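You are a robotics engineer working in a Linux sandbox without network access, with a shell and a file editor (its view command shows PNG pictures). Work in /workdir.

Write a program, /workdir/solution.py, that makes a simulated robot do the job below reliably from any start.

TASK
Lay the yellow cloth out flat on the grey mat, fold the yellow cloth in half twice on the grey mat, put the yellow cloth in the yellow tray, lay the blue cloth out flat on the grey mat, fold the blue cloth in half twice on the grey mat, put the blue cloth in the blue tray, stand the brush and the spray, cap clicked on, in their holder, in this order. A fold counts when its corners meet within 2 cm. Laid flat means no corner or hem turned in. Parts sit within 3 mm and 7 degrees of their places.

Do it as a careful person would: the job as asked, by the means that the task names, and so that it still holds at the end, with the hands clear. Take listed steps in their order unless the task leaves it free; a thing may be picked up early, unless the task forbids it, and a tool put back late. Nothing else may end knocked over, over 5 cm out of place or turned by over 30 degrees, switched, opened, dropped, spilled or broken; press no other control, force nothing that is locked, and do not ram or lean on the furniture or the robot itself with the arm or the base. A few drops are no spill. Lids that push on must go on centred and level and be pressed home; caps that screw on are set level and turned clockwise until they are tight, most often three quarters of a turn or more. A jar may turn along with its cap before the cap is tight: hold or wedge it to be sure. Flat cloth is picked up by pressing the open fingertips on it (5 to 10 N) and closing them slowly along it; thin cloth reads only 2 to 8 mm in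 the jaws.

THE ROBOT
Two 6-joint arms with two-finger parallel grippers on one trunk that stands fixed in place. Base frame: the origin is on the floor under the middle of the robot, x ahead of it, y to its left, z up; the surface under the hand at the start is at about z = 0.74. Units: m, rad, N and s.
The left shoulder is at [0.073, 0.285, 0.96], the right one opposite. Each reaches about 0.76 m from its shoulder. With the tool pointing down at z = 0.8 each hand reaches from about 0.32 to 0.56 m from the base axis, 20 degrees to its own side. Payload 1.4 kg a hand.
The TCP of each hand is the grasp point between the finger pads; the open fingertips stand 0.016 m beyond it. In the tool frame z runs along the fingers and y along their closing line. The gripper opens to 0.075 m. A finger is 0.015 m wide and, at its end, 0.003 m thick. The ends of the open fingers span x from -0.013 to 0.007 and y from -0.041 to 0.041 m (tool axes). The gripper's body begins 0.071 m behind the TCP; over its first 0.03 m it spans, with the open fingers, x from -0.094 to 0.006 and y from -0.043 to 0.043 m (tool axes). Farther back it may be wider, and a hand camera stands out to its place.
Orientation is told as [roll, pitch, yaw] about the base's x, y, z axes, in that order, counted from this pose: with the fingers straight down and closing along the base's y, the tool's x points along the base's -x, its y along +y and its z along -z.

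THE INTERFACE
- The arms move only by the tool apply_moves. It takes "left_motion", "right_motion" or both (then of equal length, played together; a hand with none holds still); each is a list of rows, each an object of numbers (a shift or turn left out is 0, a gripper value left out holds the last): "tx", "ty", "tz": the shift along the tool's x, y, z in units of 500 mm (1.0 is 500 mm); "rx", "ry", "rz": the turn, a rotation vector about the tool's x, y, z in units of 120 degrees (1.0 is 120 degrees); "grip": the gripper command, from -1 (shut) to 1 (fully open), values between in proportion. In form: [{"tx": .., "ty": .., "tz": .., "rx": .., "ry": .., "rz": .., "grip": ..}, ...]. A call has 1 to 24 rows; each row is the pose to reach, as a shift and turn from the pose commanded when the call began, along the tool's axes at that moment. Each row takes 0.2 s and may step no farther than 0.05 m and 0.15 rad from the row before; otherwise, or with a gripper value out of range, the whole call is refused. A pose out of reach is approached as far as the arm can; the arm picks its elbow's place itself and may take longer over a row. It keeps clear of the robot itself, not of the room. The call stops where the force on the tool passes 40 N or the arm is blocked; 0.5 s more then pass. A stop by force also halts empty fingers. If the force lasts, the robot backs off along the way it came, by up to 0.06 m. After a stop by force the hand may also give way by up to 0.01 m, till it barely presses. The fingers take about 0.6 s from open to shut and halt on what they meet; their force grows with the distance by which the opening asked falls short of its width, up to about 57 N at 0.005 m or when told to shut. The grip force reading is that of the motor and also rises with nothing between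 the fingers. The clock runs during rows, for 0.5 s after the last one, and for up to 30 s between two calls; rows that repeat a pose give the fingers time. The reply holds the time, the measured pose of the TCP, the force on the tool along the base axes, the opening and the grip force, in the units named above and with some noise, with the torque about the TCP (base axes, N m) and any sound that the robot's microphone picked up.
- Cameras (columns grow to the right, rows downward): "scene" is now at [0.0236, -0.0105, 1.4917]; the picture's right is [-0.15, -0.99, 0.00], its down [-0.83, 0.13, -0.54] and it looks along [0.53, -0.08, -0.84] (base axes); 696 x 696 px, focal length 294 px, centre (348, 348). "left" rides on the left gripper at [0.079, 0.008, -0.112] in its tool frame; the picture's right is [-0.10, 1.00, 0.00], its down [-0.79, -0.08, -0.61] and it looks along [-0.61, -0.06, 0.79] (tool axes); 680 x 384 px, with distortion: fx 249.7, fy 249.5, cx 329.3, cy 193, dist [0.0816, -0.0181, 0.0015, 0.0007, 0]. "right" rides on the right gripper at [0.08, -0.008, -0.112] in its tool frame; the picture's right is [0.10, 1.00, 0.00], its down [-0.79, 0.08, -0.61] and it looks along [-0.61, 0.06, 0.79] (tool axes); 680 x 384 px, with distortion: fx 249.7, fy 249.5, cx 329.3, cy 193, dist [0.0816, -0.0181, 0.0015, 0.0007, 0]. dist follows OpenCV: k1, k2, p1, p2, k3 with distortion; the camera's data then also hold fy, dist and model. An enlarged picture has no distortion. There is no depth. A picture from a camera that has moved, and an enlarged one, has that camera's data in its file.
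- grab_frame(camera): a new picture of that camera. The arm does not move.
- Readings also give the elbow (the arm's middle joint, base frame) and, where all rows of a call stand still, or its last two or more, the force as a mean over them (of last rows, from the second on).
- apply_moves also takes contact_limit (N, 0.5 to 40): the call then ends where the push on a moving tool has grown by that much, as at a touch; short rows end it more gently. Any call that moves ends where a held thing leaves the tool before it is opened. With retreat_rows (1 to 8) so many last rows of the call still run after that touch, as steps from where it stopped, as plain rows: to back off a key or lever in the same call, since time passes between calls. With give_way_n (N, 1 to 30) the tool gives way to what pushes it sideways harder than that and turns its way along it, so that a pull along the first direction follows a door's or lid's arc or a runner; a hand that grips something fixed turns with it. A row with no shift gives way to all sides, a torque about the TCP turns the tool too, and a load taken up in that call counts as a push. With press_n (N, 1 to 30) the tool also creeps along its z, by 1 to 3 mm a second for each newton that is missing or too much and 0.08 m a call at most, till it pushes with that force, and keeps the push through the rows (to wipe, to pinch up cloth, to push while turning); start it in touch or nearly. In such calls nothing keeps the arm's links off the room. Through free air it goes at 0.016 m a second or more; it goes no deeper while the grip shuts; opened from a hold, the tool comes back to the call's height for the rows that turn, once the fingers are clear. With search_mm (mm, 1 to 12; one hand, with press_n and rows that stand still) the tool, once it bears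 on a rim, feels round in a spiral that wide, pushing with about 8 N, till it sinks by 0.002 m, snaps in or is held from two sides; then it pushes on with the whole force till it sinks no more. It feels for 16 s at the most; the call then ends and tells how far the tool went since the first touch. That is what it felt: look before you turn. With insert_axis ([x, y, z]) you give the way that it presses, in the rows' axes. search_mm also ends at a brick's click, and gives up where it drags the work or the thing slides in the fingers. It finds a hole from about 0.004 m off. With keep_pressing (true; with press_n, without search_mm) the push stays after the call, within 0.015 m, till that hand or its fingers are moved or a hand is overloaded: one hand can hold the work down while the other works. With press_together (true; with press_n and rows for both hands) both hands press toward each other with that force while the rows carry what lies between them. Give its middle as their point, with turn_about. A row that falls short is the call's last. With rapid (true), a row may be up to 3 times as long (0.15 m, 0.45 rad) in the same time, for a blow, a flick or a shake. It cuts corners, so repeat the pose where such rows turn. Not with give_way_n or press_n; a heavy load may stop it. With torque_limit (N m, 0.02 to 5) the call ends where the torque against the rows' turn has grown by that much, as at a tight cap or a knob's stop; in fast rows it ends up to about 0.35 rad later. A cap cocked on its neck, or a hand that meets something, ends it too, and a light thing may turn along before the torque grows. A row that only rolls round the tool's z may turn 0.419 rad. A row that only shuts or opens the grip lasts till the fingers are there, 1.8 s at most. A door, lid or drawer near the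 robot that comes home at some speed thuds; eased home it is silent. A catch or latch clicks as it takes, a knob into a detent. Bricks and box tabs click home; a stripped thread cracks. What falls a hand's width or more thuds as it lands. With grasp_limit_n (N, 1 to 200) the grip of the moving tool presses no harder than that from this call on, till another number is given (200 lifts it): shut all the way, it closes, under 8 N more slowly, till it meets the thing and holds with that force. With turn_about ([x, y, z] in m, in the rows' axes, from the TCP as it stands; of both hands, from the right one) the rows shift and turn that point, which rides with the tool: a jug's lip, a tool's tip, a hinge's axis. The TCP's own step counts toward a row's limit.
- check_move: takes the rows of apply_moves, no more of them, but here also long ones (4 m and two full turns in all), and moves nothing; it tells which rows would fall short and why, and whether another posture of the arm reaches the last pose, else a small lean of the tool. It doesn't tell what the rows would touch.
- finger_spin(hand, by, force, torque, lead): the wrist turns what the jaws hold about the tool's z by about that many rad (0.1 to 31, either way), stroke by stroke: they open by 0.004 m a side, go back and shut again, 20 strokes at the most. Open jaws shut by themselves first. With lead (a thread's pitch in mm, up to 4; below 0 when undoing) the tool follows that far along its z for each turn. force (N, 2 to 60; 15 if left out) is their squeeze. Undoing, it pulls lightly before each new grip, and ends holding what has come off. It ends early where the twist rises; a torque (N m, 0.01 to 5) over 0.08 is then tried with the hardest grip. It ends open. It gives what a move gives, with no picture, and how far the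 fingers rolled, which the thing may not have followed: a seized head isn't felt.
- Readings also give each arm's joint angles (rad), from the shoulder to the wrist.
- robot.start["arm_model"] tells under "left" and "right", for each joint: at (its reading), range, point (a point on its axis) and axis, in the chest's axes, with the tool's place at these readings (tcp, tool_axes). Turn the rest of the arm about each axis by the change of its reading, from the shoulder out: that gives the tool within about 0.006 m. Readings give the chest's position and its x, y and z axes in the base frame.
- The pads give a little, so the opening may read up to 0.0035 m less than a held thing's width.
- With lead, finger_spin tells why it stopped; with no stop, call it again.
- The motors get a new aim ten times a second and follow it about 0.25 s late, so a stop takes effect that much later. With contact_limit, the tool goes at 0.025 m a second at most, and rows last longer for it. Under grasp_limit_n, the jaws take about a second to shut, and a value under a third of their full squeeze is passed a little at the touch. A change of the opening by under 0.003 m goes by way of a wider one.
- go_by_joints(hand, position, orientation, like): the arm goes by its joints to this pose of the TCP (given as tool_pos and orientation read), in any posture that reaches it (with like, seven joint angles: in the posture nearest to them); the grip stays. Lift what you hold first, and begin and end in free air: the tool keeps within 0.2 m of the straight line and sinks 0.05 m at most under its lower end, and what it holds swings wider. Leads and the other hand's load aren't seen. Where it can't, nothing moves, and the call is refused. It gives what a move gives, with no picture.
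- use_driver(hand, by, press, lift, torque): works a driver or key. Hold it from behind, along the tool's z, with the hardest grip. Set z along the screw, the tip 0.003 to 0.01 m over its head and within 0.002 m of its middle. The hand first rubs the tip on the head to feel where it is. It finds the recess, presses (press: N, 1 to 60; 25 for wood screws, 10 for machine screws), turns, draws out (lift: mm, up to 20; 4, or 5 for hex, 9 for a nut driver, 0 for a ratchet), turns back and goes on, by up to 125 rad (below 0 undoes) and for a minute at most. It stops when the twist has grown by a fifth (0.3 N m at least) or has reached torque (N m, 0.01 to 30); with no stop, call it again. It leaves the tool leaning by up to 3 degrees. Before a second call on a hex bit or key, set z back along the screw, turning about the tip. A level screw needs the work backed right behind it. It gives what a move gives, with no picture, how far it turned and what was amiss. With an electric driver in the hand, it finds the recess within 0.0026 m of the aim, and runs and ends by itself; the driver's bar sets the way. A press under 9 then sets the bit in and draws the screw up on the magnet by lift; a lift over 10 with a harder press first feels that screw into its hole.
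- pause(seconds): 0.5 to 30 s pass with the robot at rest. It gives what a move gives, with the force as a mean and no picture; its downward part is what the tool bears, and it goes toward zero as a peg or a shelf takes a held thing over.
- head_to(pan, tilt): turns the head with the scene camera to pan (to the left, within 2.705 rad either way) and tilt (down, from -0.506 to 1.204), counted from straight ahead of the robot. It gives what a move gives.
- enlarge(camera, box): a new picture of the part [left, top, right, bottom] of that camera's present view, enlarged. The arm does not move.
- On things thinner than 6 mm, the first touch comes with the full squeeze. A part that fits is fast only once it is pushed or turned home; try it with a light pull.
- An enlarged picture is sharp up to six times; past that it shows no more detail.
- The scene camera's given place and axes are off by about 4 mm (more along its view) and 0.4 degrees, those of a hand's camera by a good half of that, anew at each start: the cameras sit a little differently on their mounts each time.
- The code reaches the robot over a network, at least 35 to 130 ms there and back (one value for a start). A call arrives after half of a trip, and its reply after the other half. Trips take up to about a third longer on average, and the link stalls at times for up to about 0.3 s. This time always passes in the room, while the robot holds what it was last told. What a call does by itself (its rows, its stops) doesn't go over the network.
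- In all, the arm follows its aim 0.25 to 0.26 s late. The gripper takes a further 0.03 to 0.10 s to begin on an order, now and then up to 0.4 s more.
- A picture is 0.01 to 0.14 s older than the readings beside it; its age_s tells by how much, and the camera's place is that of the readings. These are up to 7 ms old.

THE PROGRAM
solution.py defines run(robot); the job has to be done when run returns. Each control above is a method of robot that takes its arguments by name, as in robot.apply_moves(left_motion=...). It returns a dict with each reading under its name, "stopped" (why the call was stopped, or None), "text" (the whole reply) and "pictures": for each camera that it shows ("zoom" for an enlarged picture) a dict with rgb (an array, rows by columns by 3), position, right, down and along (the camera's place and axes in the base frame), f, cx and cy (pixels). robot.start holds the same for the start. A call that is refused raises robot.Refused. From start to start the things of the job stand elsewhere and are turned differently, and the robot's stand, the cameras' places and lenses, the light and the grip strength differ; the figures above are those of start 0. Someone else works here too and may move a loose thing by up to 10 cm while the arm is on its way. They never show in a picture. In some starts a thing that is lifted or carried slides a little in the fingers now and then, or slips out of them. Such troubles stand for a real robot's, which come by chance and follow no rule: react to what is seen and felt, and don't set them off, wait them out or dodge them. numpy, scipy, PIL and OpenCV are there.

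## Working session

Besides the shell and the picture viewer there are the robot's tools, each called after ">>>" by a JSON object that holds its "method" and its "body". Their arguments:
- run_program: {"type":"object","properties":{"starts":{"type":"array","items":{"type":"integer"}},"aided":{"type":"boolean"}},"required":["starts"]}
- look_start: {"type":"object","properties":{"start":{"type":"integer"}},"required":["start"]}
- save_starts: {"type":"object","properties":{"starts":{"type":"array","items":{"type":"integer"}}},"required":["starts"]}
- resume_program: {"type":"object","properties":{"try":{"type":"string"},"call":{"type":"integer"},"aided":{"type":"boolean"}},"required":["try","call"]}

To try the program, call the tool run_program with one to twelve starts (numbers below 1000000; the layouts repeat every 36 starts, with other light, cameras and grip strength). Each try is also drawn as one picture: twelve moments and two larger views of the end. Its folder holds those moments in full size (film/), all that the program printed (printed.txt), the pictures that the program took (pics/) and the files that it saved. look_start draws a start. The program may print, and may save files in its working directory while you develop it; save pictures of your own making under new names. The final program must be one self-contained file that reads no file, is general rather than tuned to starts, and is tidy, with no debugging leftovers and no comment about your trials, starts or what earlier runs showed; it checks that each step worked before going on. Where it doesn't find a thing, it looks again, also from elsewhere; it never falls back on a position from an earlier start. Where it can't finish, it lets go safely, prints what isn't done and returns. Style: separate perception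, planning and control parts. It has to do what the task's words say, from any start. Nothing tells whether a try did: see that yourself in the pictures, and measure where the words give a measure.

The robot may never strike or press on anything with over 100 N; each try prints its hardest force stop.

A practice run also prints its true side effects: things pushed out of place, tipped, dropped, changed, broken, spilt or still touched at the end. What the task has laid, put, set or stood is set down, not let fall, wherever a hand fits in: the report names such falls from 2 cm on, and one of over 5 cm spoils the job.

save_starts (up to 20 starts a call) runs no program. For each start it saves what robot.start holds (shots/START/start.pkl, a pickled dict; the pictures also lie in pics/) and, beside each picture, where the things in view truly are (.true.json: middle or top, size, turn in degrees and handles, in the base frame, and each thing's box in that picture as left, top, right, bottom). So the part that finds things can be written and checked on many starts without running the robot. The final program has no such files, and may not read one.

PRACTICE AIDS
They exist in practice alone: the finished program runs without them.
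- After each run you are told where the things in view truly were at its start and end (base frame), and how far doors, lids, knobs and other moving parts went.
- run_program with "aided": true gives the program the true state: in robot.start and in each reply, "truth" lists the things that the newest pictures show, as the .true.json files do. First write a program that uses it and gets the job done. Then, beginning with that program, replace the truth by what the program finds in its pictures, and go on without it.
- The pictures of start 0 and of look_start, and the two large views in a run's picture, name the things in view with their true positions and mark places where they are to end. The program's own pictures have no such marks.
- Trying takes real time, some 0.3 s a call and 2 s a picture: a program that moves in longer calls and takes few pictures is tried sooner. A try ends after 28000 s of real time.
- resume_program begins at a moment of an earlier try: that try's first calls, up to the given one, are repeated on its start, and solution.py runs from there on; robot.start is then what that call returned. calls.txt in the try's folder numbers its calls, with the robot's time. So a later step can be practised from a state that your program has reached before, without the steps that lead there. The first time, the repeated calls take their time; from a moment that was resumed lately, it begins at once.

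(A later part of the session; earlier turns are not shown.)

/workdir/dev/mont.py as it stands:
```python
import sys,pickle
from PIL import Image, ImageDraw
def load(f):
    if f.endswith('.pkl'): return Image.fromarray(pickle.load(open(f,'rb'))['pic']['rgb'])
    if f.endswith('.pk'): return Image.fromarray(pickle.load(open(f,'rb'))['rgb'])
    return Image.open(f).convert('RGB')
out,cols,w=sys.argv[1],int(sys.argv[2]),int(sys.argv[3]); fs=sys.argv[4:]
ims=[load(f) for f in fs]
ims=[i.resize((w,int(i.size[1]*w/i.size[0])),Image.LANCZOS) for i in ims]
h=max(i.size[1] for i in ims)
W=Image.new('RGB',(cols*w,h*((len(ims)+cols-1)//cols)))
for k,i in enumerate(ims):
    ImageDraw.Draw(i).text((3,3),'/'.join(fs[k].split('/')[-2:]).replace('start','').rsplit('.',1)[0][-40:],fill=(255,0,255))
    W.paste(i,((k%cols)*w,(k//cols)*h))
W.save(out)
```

View /tmp/m.png

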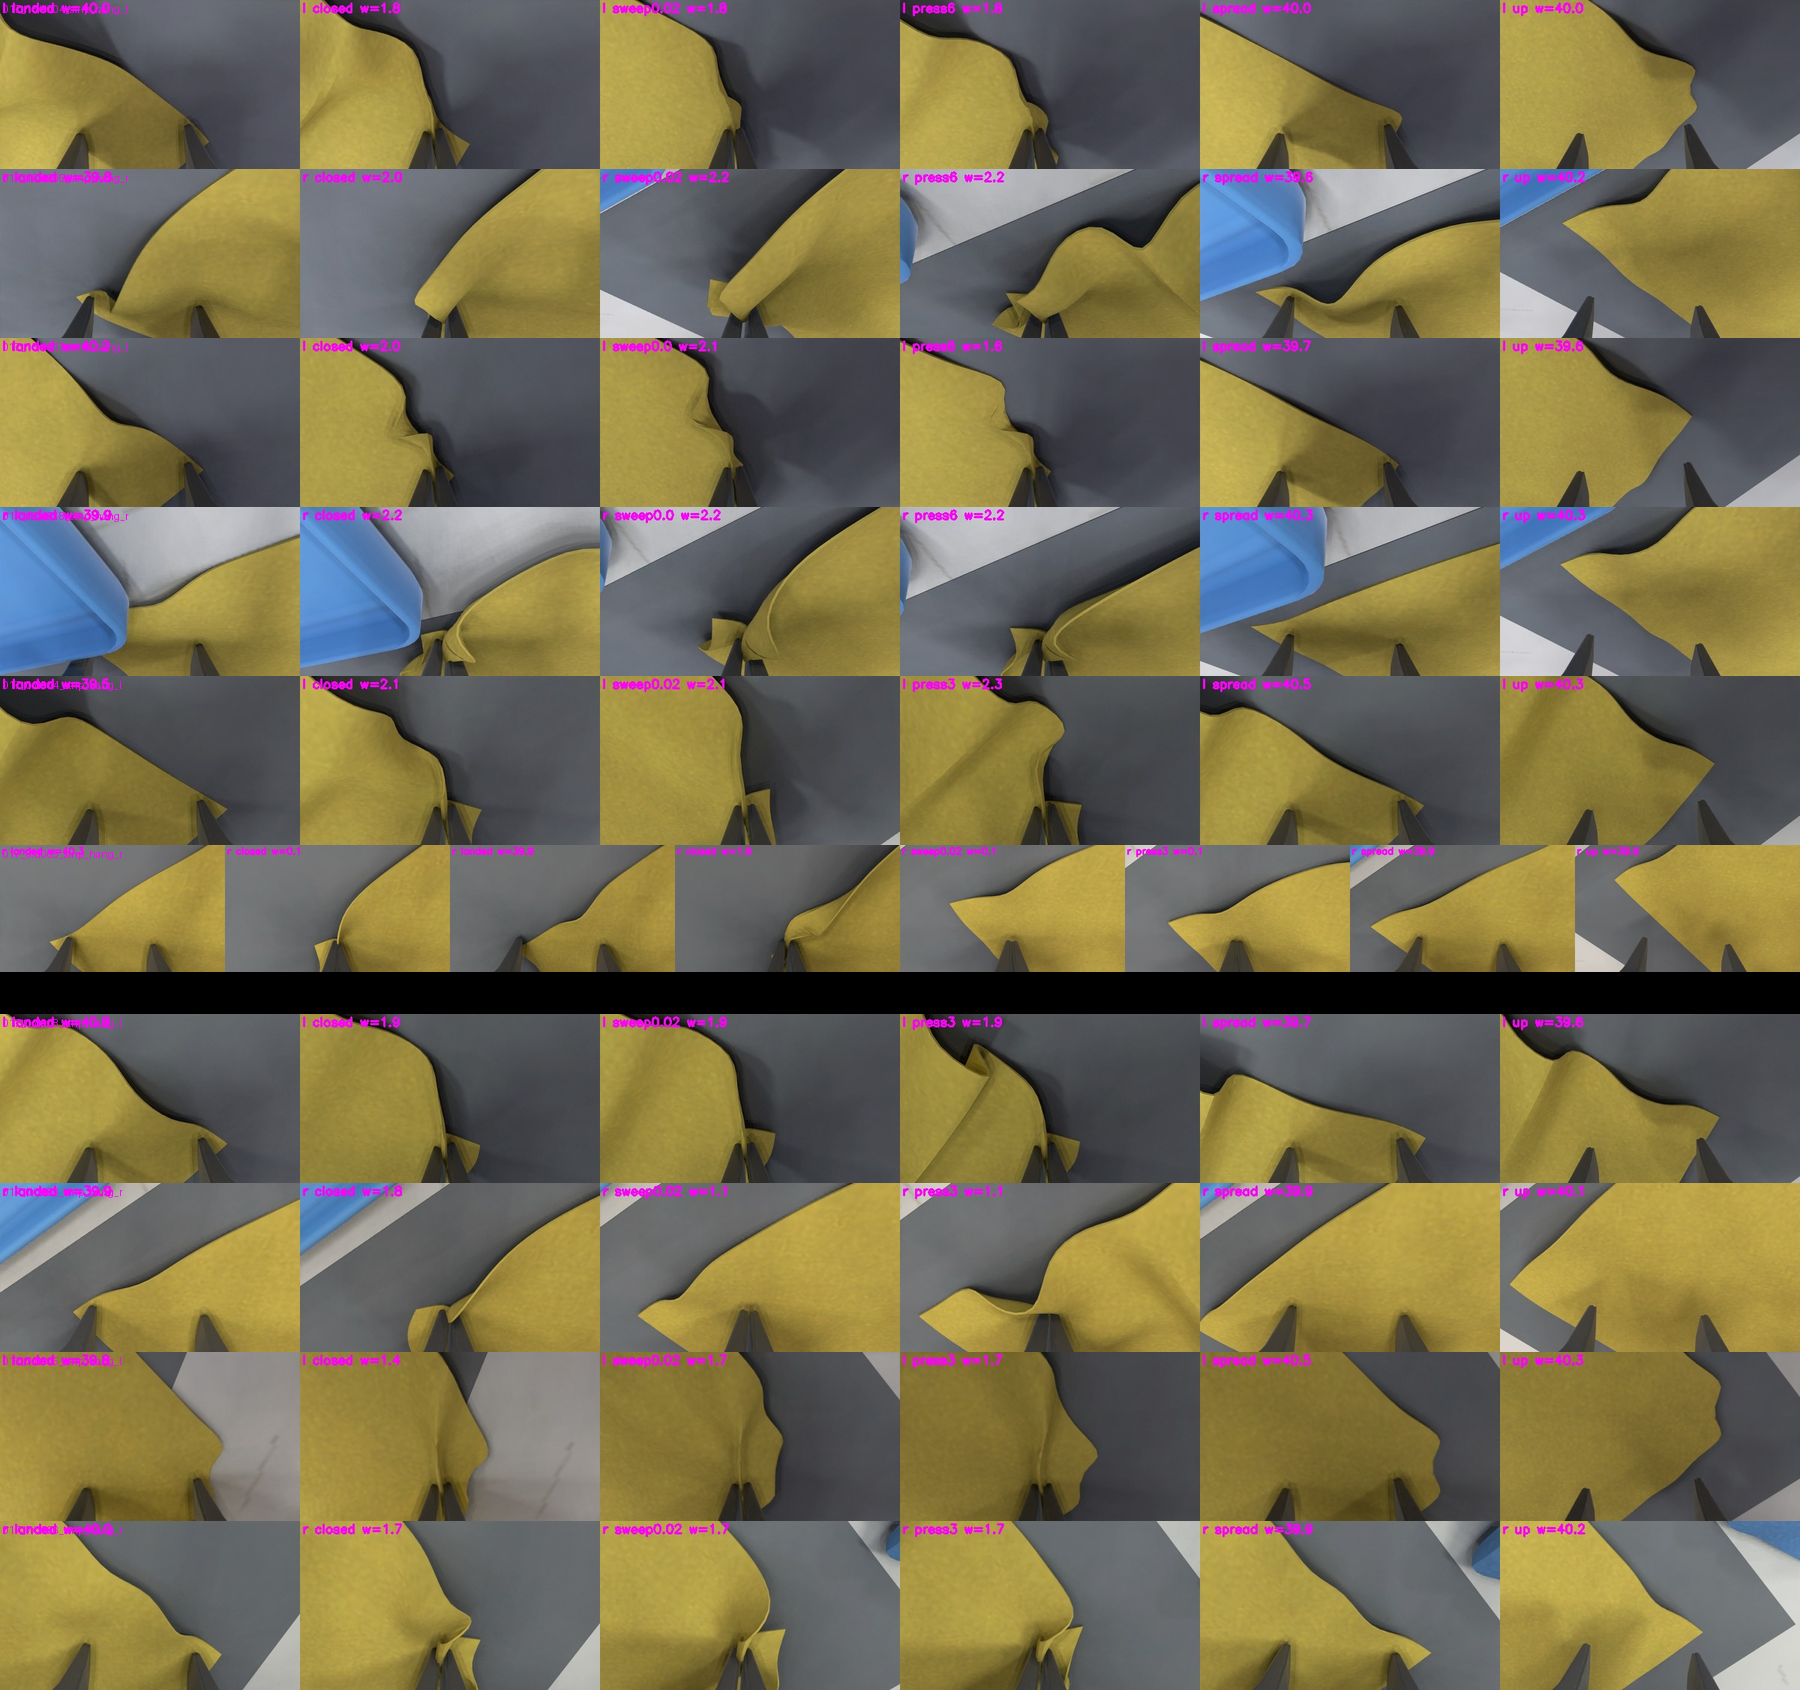

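```bash
cd /workdir; ls runs/017_*/d*strip_remedy* | sed 's/runs.017_//' | tr '\n' ' '; grep -hE "^(laid|after_(sl|ac|bu|in)|dragged)" runs/017_start{7,14,6,2}/log.txt | cut -c1-100; python3 dev/mont.py /tmp/m.png 1 1500 $(ls runs/017_start{7,14,15}/d*strip_remedy_{inb,acr,sli}* 2>/dev/null | head -8)
```

```text
start12/d013_strip_remedy_across_l.jpg start14/d012_strip_remedy_across_l.jpg start14/d015_strip_remedy_inboard_l.jpg start15/d008_strip_remedy_across_l.jpg start15/d011_strip_remedy_bumps_r.jpg start15/d014_strip_remedy_inboard_l.jpg start2/d012_strip_remedy_bumps_r.jpg start2/d015_strip_remedy_slide_l.jpg start2/d018_strip_remedy_across_r.jpg start2/d021_strip_remedy_inboard_l.jpg start32/d008_strip_remedy_across_r.jpg start32/d015_strip_remedy_inboard_l.jpg start7/d009_strip_remedy_slide_l.jpg start7/d012_strip_remedy_inboard_l.jpg start7/d019_strip_remedy_across_r.jpg start7/d026_strip_remedy_bumps_l.jpg start7/d029_strip_remedy_across_l.jpg start7/d032_strip_remedy_slide_l.jpg start7/d035_strip_remedy_inboard_r.jpg start7/d042_strip_remedy_inboard_r.jpg start7/d045_strip_remedy_slide_r.jpg dragged area 537 len [263. 205. 227. 260.] cgap [16. 23. 30. 21.] hgap [12. 21. 20.  6.] [([0.545, -
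laid area 626 len [255. 252. 252. 246.] cgap [13.  1. 12.  1.] hgap [3. 6. 3. 3.] [([0.584, 0.134], 
after_slide area 625 len [254. 251. 253. 247.] cgap [15.  1. 12.  1.] hgap [2. 6. 3. 3.] [([0.584, 0
after_inboard area 524 len [181. 265. 279. 236.] cgap [24. 12. 12. 26.] hgap [17.  5.  2. 19.] [([0.
laid area 598 len [251. 236. 257. 244.] cgap [19.  1. 20.  5.] hgap [ 3. 21.  7.  4.] [([0.582, 0.12
after_across area 571 len [261. 221. 234. 252.] cgap [22.  5.  2.  9.] hgap [3. 8. 7. 5.] [([0.593, 
laid area 612 len [242. 251. 250. 252.] cgap [12.  4.  5. 14.] hgap [3. 6. 2. 9.] [([0.58, 0.117], 0
after_bumps area 616 len [246. 251. 248. 255.] cgap [12.  5.  4. 14.] hgap [4. 6. 3. 9.] [([0.58, 0.
after_across area 620 len [255. 247. 249. 251.] cgap [14. 10.  3.  4.] hgap [6. 2. 5. 4.] [([0.55, 0
after_slide area 618 len [254. 247. 250. 250.] cgap [15. 10.  4.  5.] hgap [6. 3. 5. 5.] [([0.55, 0.
after_inboard area 537 len [229. 287. 270. 203.] cgap [ 2. 46.  5. 22.] hgap [27. 26.  4. 16.] [([0.
laid area 606 len [253. 244. 256. 240.] cgap [10. 10. 13.  5.] hgap [6. 9. 6. 3.] [([0.585, 0.13], 0
after_inboard area 606 len [237. 251. 258. 256.] cgap [10. 34.  8. 10.] hgap [27. 22.  3.  5.] [([0.
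after_slide area 603 len [237. 250. 258. 256.] cgap [10. 34.  8. 10.] hgap [27. 22.  3.  5.] [([0.61
dragged area 443 len [249. 225. 147. 255.] cgap [12. 14.  1. 12.] hgap [ 5.  6. 13.  9.] [([0.533, 0
laid area 603 len [244. 251. 251. 240.] cgap [9. 3. 3. 1.] hgap [6. 3. 3. 1.] [([0.334, 0.113], 0.18
laid area 618 len [251. 246. 249. 255.] cgap [18. 17.  2.  2.] hgap [11.  3.  2.  4.] [([0.605, 0.12
after_across area 624 len [250. 248. 255. 252.] cgap [13.  1.  2. 12.] hgap [3. 2. 3. 6.] [([0.347, 
after_inboard area 567 len [229. 257. 259. 221.] cgap [10.  8.  4. 13.] hgap [10.  3.  3. 18.] [([0.
laid area 601 len [258. 250. 229. 255.] cgap [ 6. 10. 11.  9.] hgap [5. 6. 3. 7.] [([0.348, 0.116], 
dragged area 588 len [247. 238. 238. 251.] cgap [ 2. 13.  1.  4.] hgap [2. 7. 5. 2.] [([0.632, 0.082
laid area 607 len [243. 250. 256. 242.] cgap [ 9.  1. 11.  2.] hgap [7. 3. 5. 1.] [([0.57, 0.15], 0.
dragged area 477 len [260. 266. 140. 249.] cgap [ 5. 27.  9.  3.] hgap [15.  5.  5.  4.] [([0.618, 0
laid area 622 len [251. 251. 252. 247.] cgap [ 3.  3. 10.  2.] hgap [5. 2. 2. 1.] [([0.648, 0.203], 
laid area 602 len [242. 254. 255. 239.] cgap [13. 19. 11.  2.] hgap [8. 7. 2. 4.] [([0.62, 0.22], 0.
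after_bumps area 604 len [241. 257. 255. 239.] cgap [13. 19. 10.  3.] hgap [7. 4. 1. 4.] [([0.62, 0.
after_slide area 602 len [240. 254. 255. 241.] cgap [14. 20. 11.  2.] hgap [9. 6. 1. 4.] [([0.62, 0.
after_across area 603 len [240. 239. 256. 254.] cgap [ 8. 12. 10.  3.] hgap [8. 2. 2. 1.] [([0.618, 
after_inboard area 507 len [195. 232. 284. 277.] cgap [34. 12. 47.  2.] hgap [23. 24. 24. 23.] [([0.
```

View /tmp/m.png

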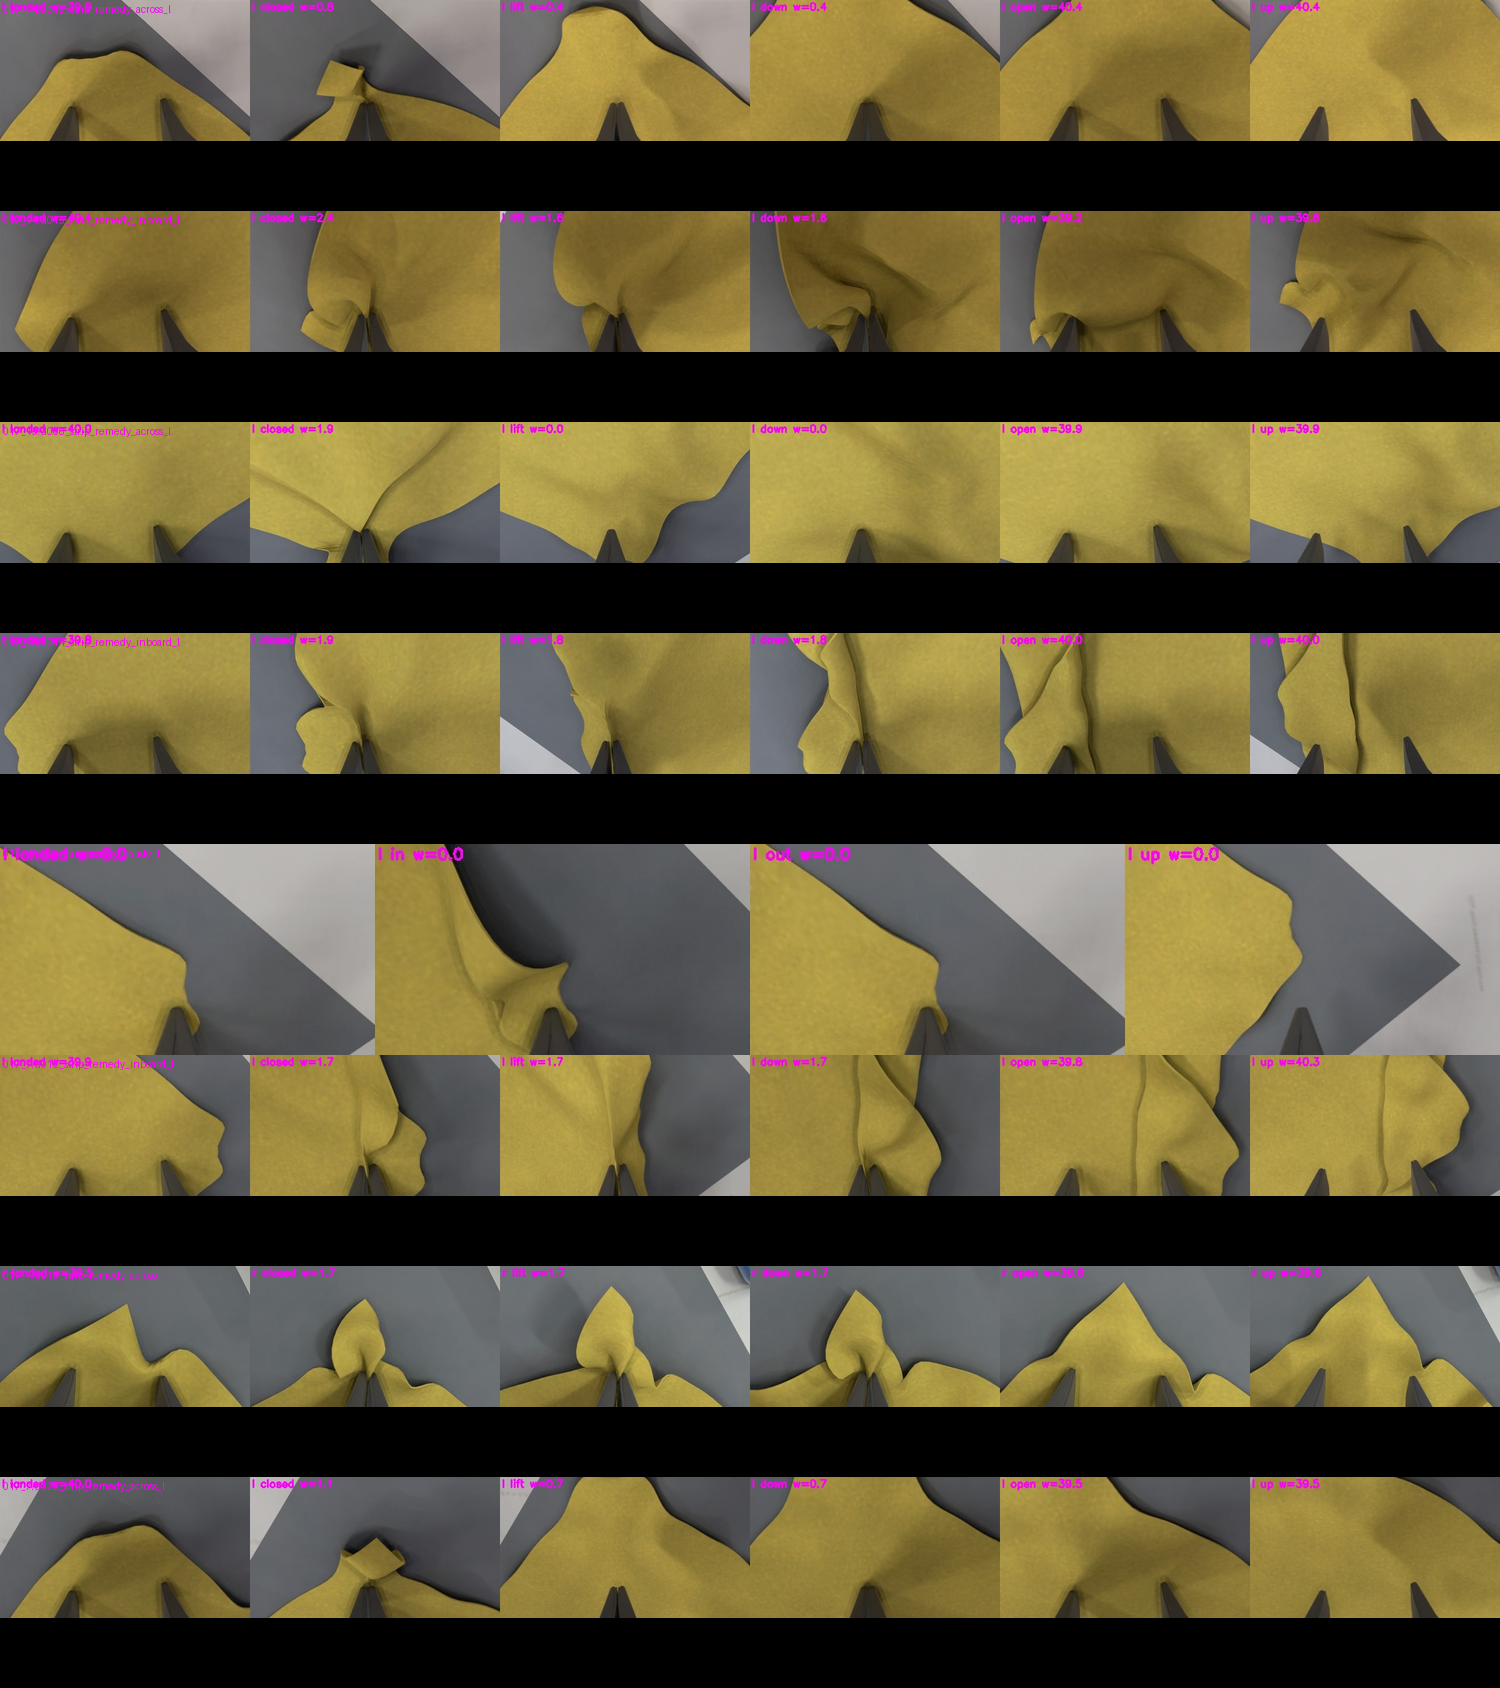

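```bash
cd /workdir; ls runs/017_start{14,2,6}/d*strip_hang*; python3 dev/mont.py /tmp/m.png 1 1800 $(ls runs/017_start14/d*strip_hang* | sed -n 1,4p) $(ls runs/017_start2/d*strip_hang* | sed -n 3,4p) $(ls runs/017_start6/d*strip_hang* | sed -n 1,2p); grep -A7 "^carry hang" runs/017_start14/log.txt | head -18 | cut -c1-250
```

```text
runs/017_start14/d004_strip_hang_l.jpg
runs/017_start14/d005_strip_hang_r.jpg
runs/017_start14/d008_strip_hang_l.jpg
runs/017_start14/d009_strip_hang_r.jpg
runs/017_start14/d018_strip_hang_l.jpg
runs/017_start14/d019_strip_hang_r.jpg
runs/017_start2/d004_strip_hang_l.jpg
runs/017_start2/d005_strip_hang_r.jpg
runs/017_start2/d008_strip_hang_l.jpg
runs/017_start2/d009_strip_hang_r.jpg
runs/017_start6/d004_strip_hang_l.jpg
runs/017_start6/d005_strip_hang_r.jpg
carry hang 0.02 3 {'left': ([0.434, 0.099], 6, 0.1), 'right': ([0.314, -0.066], 100, 0.1)}
 landed l [0.433 0.099] z=-0.0 tilt=0.3 w=39.8 g=0 F=[-1.  2.  8.] | r [ 0.313 -0.067] z=0.0 tilt=0.3 w=40.2 g=0 F=[-4. -2.  8.] t=67.9 #62 miss [[-1.0, 0.4], [-0.2, -1.2]]
 closed False l [0.431 0.096] z=-0.2 tilt=-0.1 w=1.8 g=53 F=[ 3. -1.  8.] | r [ 0.315 -0.067] z=0.0 tilt=-0.1 w=2.8 g=5 F=[ 0.  1. 10.] t=70.4 #65
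 carried l [0.422 0.08 ] z=16.8 tilt=-3.8 w=1.8 g=53 F=[ 5. -2. -2.] | r [ 0.421 -0.11 ] z=17.0 tilt=-3.1 w=2.1 g=52 F=[ 6.  2. -3.] t=77.1 #69
 pressed l [0.396 0.08 ] z=1.1 tilt=0.2 w=1.8 g=53 F=[-5.  1.  6.] | r [ 0.396 -0.109] z=0.6 tilt=0.4 w=2.1 g=52 F=[2. 3. 5.] t=81.4 #75
 spread l [0.375 0.088] z=1.3 tilt=-1.8 w=39.9 g=0 F=[ 3. -3.  3.] | r [ 0.377 -0.116] z=1.5 tilt=-2.4 w=39.7 g=0 F=[4. 2. 5.] t=83.7 #78 [[0.366, 0.093], [0.366, -0.121]]
laid area 603 len [244. 251. 251. 240.] cgap [9. 3. 3. 1.] hgap [6. 3. 3. 1.] [([0.334, 0.113], 0.18), ([0.352, -0.131], 0.85), ([0.598, -0.111], 0.86)] [#85 t=88.0 real=242]
carry hang 0.0 6 {'left': ([0.37, -0.107], -33, 0.4), 'right': ([0.578, -0.089], 43, 0.4)}
 landed l [ 0.369 -0.107] z=1.0 tilt=0.3 w=39.9 g=0 F=[-5.  8.  9.] | r [ 0.576 -0.09 ] z=0.9 tilt=-0.1 w=39.8 g=0 F=[-5. -3.  9.] t=95.3 #89 miss [[-0.5, 0.4], [-1.5, -0.9]]
 closed False l [ 0.373 -0.11 ] z=0.9 tilt=0.2 w=2.0 g=7 F=[-4.  6.  8.] | r [ 0.576 -0.089] z=0.9 tilt=0.0 w=2.7 g=7 F=[-3. -1.  8.] t=97.9 #92
 carried l [0.419 0.082] z=12.4 tilt=3.0 w=2.0 g=6 F=[ 5. -3. -2.] | r [ 0.423 -0.109] z=17.7 tilt=3.6 w=1.6 g=53 F=[ 7.  1. -2.] t=105.5 #96
 pressed l [0.394 0.08 ] z=0.7 tilt=-0.3 w=2.0 g=6 F=[-0.  1.  8.] | r [ 0.397 -0.109] z=1.1 tilt=0.3 w=1.6 g=53 F=[1. 0. 9.] t=109.5 #102
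 spread l [0.379 0.083] z=1.3 tilt=3.3 w=39.4 g=0 F=[ 4. -2.  8.] | r [ 0.393 -0.109] z=1.7 tilt=6.4 w=39.9 g=0 F=[7. 2. 6.] t=111.9 #105 [[0.365, 0.093], [0.365, -0.122]]
laid area 618 len [251. 246. 249. 255.] cgap [18. 17.  2.  2.] hgap [11.  3.  2.  4.] [([0.605, 0.126], 0.19), ([0.372, -0.127], 0.16), ([0.604, -0.123], 0.93)] [#112 t=116.2 real=346]
remedy across [0.3618 0.1115]
--
carry hang 0.02 6 {'left': ([0.559, 0.104], -54, 0.3), 'right': ([0.542, -0.102], 47, 0.3)}
 landed l [0.556 0.105] z=0.9 tilt=-0.2 w=39.8 g=0 F=[ 8. -1.  5.] | r [ 0.54  -0.101] z=1.3 tilt=0.0 w=40.2 g=0 F=[8. 3. 7.] t=163.0 #156 miss [[-2.6, 0.8], [-2.0, 0.7]]
```

View /tmp/m.png

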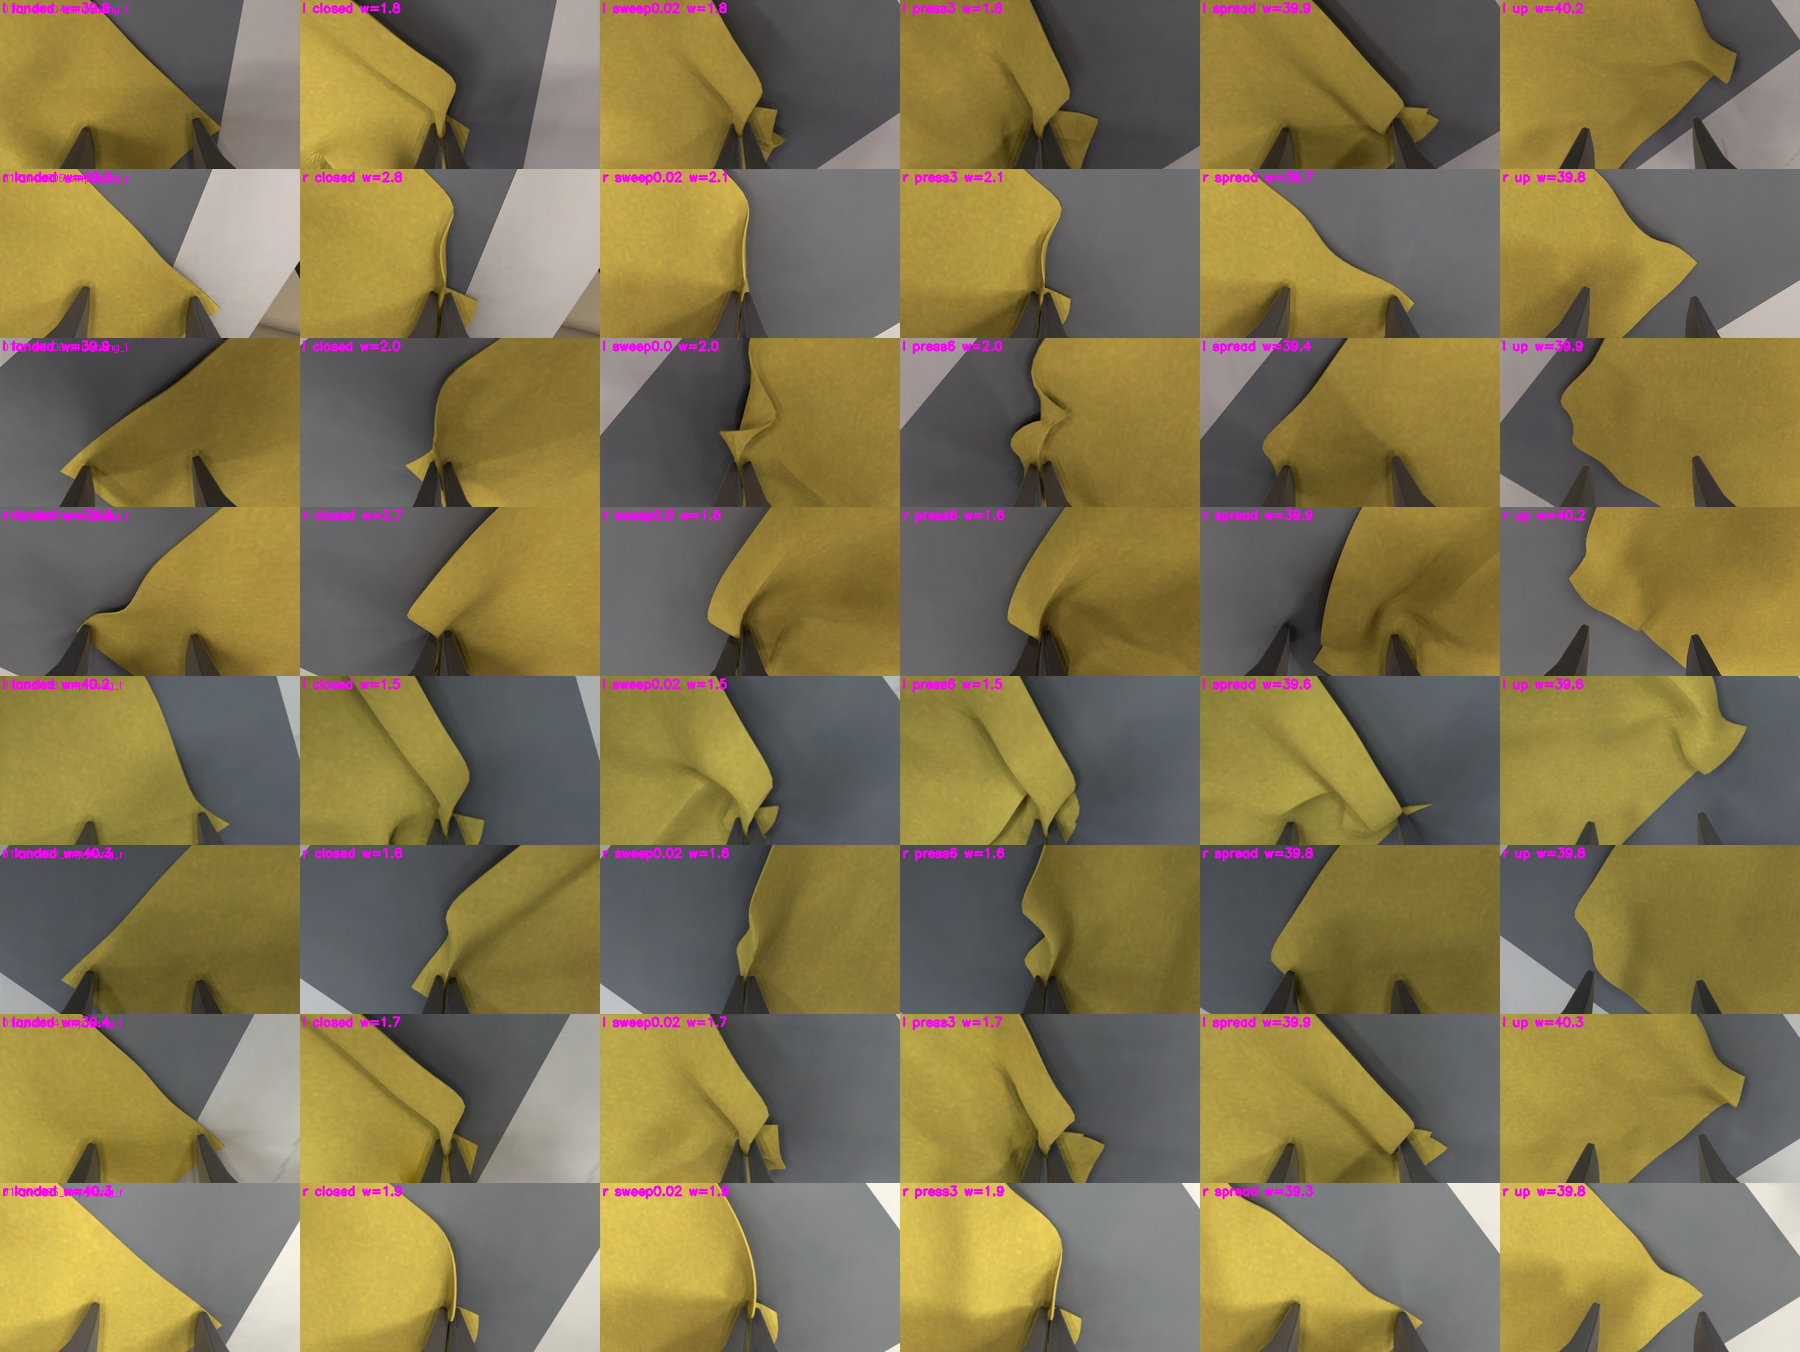

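```bash
cd /workdir
ls runs | grep -v start | head; ls runs/*/ | grep -i blue | sort | uniq -c | head; ls shots | tr '\n' ' '; ls shots/0 shots/0/pics; cat shots/0/pics/*scene.true.json | head -c 2500; cat src/20_calib.py | grep -n "^def \|^class " ; ls runs/0*_start0/*.pk | head -30
```

```text
     12 d004_blue.pk
0 1 10 11 12 13 14 15 16 17 18 19 2 20 21 22 23 24 25 26 27 28 29 3 30 31 32 33 34 35 4 5 6 7 8 9 shots/0:
pics
start.pkl

shots/0/pics:
000_left.json
000_left.png
000_left.true.json
000_right.json
000_right.png
000_right.true.json
000_scene.json
000_scene.png
000_scene.true.json
{"time_s": 0.0, "things": [{"name": "yellow cloth", "centre": [0.34, 0.263, 0.753], "corners": [[0.404, 0.321, 0.741], [0.24, 0.305, 0.741], [0.278, 0.147, 0.741], [0.448, 0.195, 0.743]], "top_z": 0.79, "box": [194, 373, 272, 457]}, {"name": "grey mat", "top": [0.433, 0.01, 0.74], "size": [0.33, 0.33], "yaw": -90.0}, {"name": "yellow tray", "top": [0.573, 0.282, 0.744], "size": [0.17, 0.17], "yaw": -90.0}, {"name": "blue cloth", "centre": [0.4, -0.291, 0.752], "corners": [[0.379, -0.209, 0.741], [0.322, -0.205, 0.749], [0.405, -0.37, 0.742], [0.502, -0.332, 0.77]], "top_z": 0.786, "box": [398, 330, 451, 392]}, {"name": "blue tray", "top": [0.573, -0.262, 0.744], "size": [0.17, 0.17], "yaw": -90.0}, {"name": "screen spray", "centre": [0.371, -0.538, 0.786], "size": [0.032, 0.032, 0.092], "yaw": -27.0, "tilt": 0, "foot_top_z": [0.74, 0.832], "box": [502, 345, 526, 368]}, {"name": "dust brush", "centre": [0.495, -0.501, 0.787], "size": [0.026, 0.026, 0.094], "yaw": 123.0, "tilt": 0, "foot_top_z": [0.74, 0.834], "box": [476, 309, 495, 333]}, {"name": "spray cap", "centre": [0.325, -0.314, 0.754], "size": [0.024, 0.024, 0.029], "yaw": 64.0, "tilt": 0, "foot_top_z": [0.74, 0.769], "box":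 [435, 380, 446, 392]}, {"name": "parcel box right front ear", "centre": [0.297, -0.701, 0.741], "handles": [[0.302, -0.678, 0.741]], "moves": "turns", "axis": [1.0, 0.0, 0.0], "pivot": [0.297, -0.73, 0.741], "now": -0.0, "shut_open": [90.0, 0.0], "box": [560, 371, 588, 386]}, {"name": "parcel box inner wall", "centre": [0.418, -0.648, 0.741], "handles": [[0.418, -0.633, 0.741]], "moves": "turns", "axis": [1.0, 0.0, 0.0], "pivot": [0.418, -0.672, 0.741], "now": -0.0, "shut_open": [90.0, 0.0], "box": [515, 320, 559, 373]}, {"name": "mended phone", "centre": [0.468, -0.565, 0.748], "size": [0.112, 0.048, 0.016], "yaw": -174.0, "tilt": 0, "foot_top_z": [0.74, 0.756], "box": [488, 318, 520, 351]}, {"name": "parcel box wall top", "centre": [0.418, -0.675, 0.741], "moves": "turns", "axis": [1.0, 0.0, 0.0], "pivot": [0.418, -0.679, 0.741], "now": -0.0, "shut_open": [90.0, 0.0], "box": [529, 320, 561, 371]}, {"name": "parcel box front wall", "centre": [0.418, -0.703, 0.741], "moves": "turns", "axis": [1.0, 0.0, 0.0], "pivot": [0.418, -0.727, 0.741], "now": -0.0, "shut_open": [90.0, 0.0], "box": [530, 317, 574, 372]}, {"name": "parcel box right side", "centre": [0.297, -0.793, 0.741], "moves": "turns", "axis": [0.0, 1.0, 0.0], "pivot": [0.321, -0.793, 0.741], "now": 0.0, "shut_open": [90.10:class Square:
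31:def brightness(rgb):
35:def saturation(rgb):
40:def find_mat(view):
58:def match_mat_edges(view, pose, points, normals, radius, hidden):
79:def fit_camera_to_mat(view, mat, radii, hidden=0.0):
104:def gripper_shadow(view):
112:class Sighting:
120:def fingertip_pixels(view):
134:def fingertip_gaps(view, reading, width):
151:def fit_arm_errors(arm, sightings, fingertips=None):
runs/005_start0/fit.pk
runs/010_start0/d001_tips_left.pk
runs/010_start0/d002_tips_right.pk
runs/010_start0/d003_yellow.pk
runs/010_start0/d004_blue.pk
runs/010_start0/d005_items.pk
runs/010_start0/d006_wide.pk
runs/015_start0/d001_dragged.pk
runs/015_start0/d004_laid.pk
runs/015_start0/d006_slid.pk
runs/016_start0/d001_dragged.pk
runs/016_start0/d003_laid.pk
runs/016_start0/d005_laid.pk
runs/016_start0/d007_laid.pk
runs/016_start0/d009_fold1.pk
runs/017_start0/d002_dragged.pk
runs/017_start0/d006_laid.pk
runs/017_start0/d010_laid.pk
runs/017_start0/d014_fold1.pk
runs/017_start0/d017_after_v4roll.pk
runs/017_start0/d020_after_along15.pk
runs/017_start0/d023_after_v5.pk
```

```bash
cd /workdir; python3 dev/mont.py /tmp/m.png 4 400 runs/010_*/d004_blue.pk; python3 dev/mont.py /tmp/m2.png 3 560 $(ls runs/010_*/d005_items.pk | head -6)
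```

```text
(no output)
```

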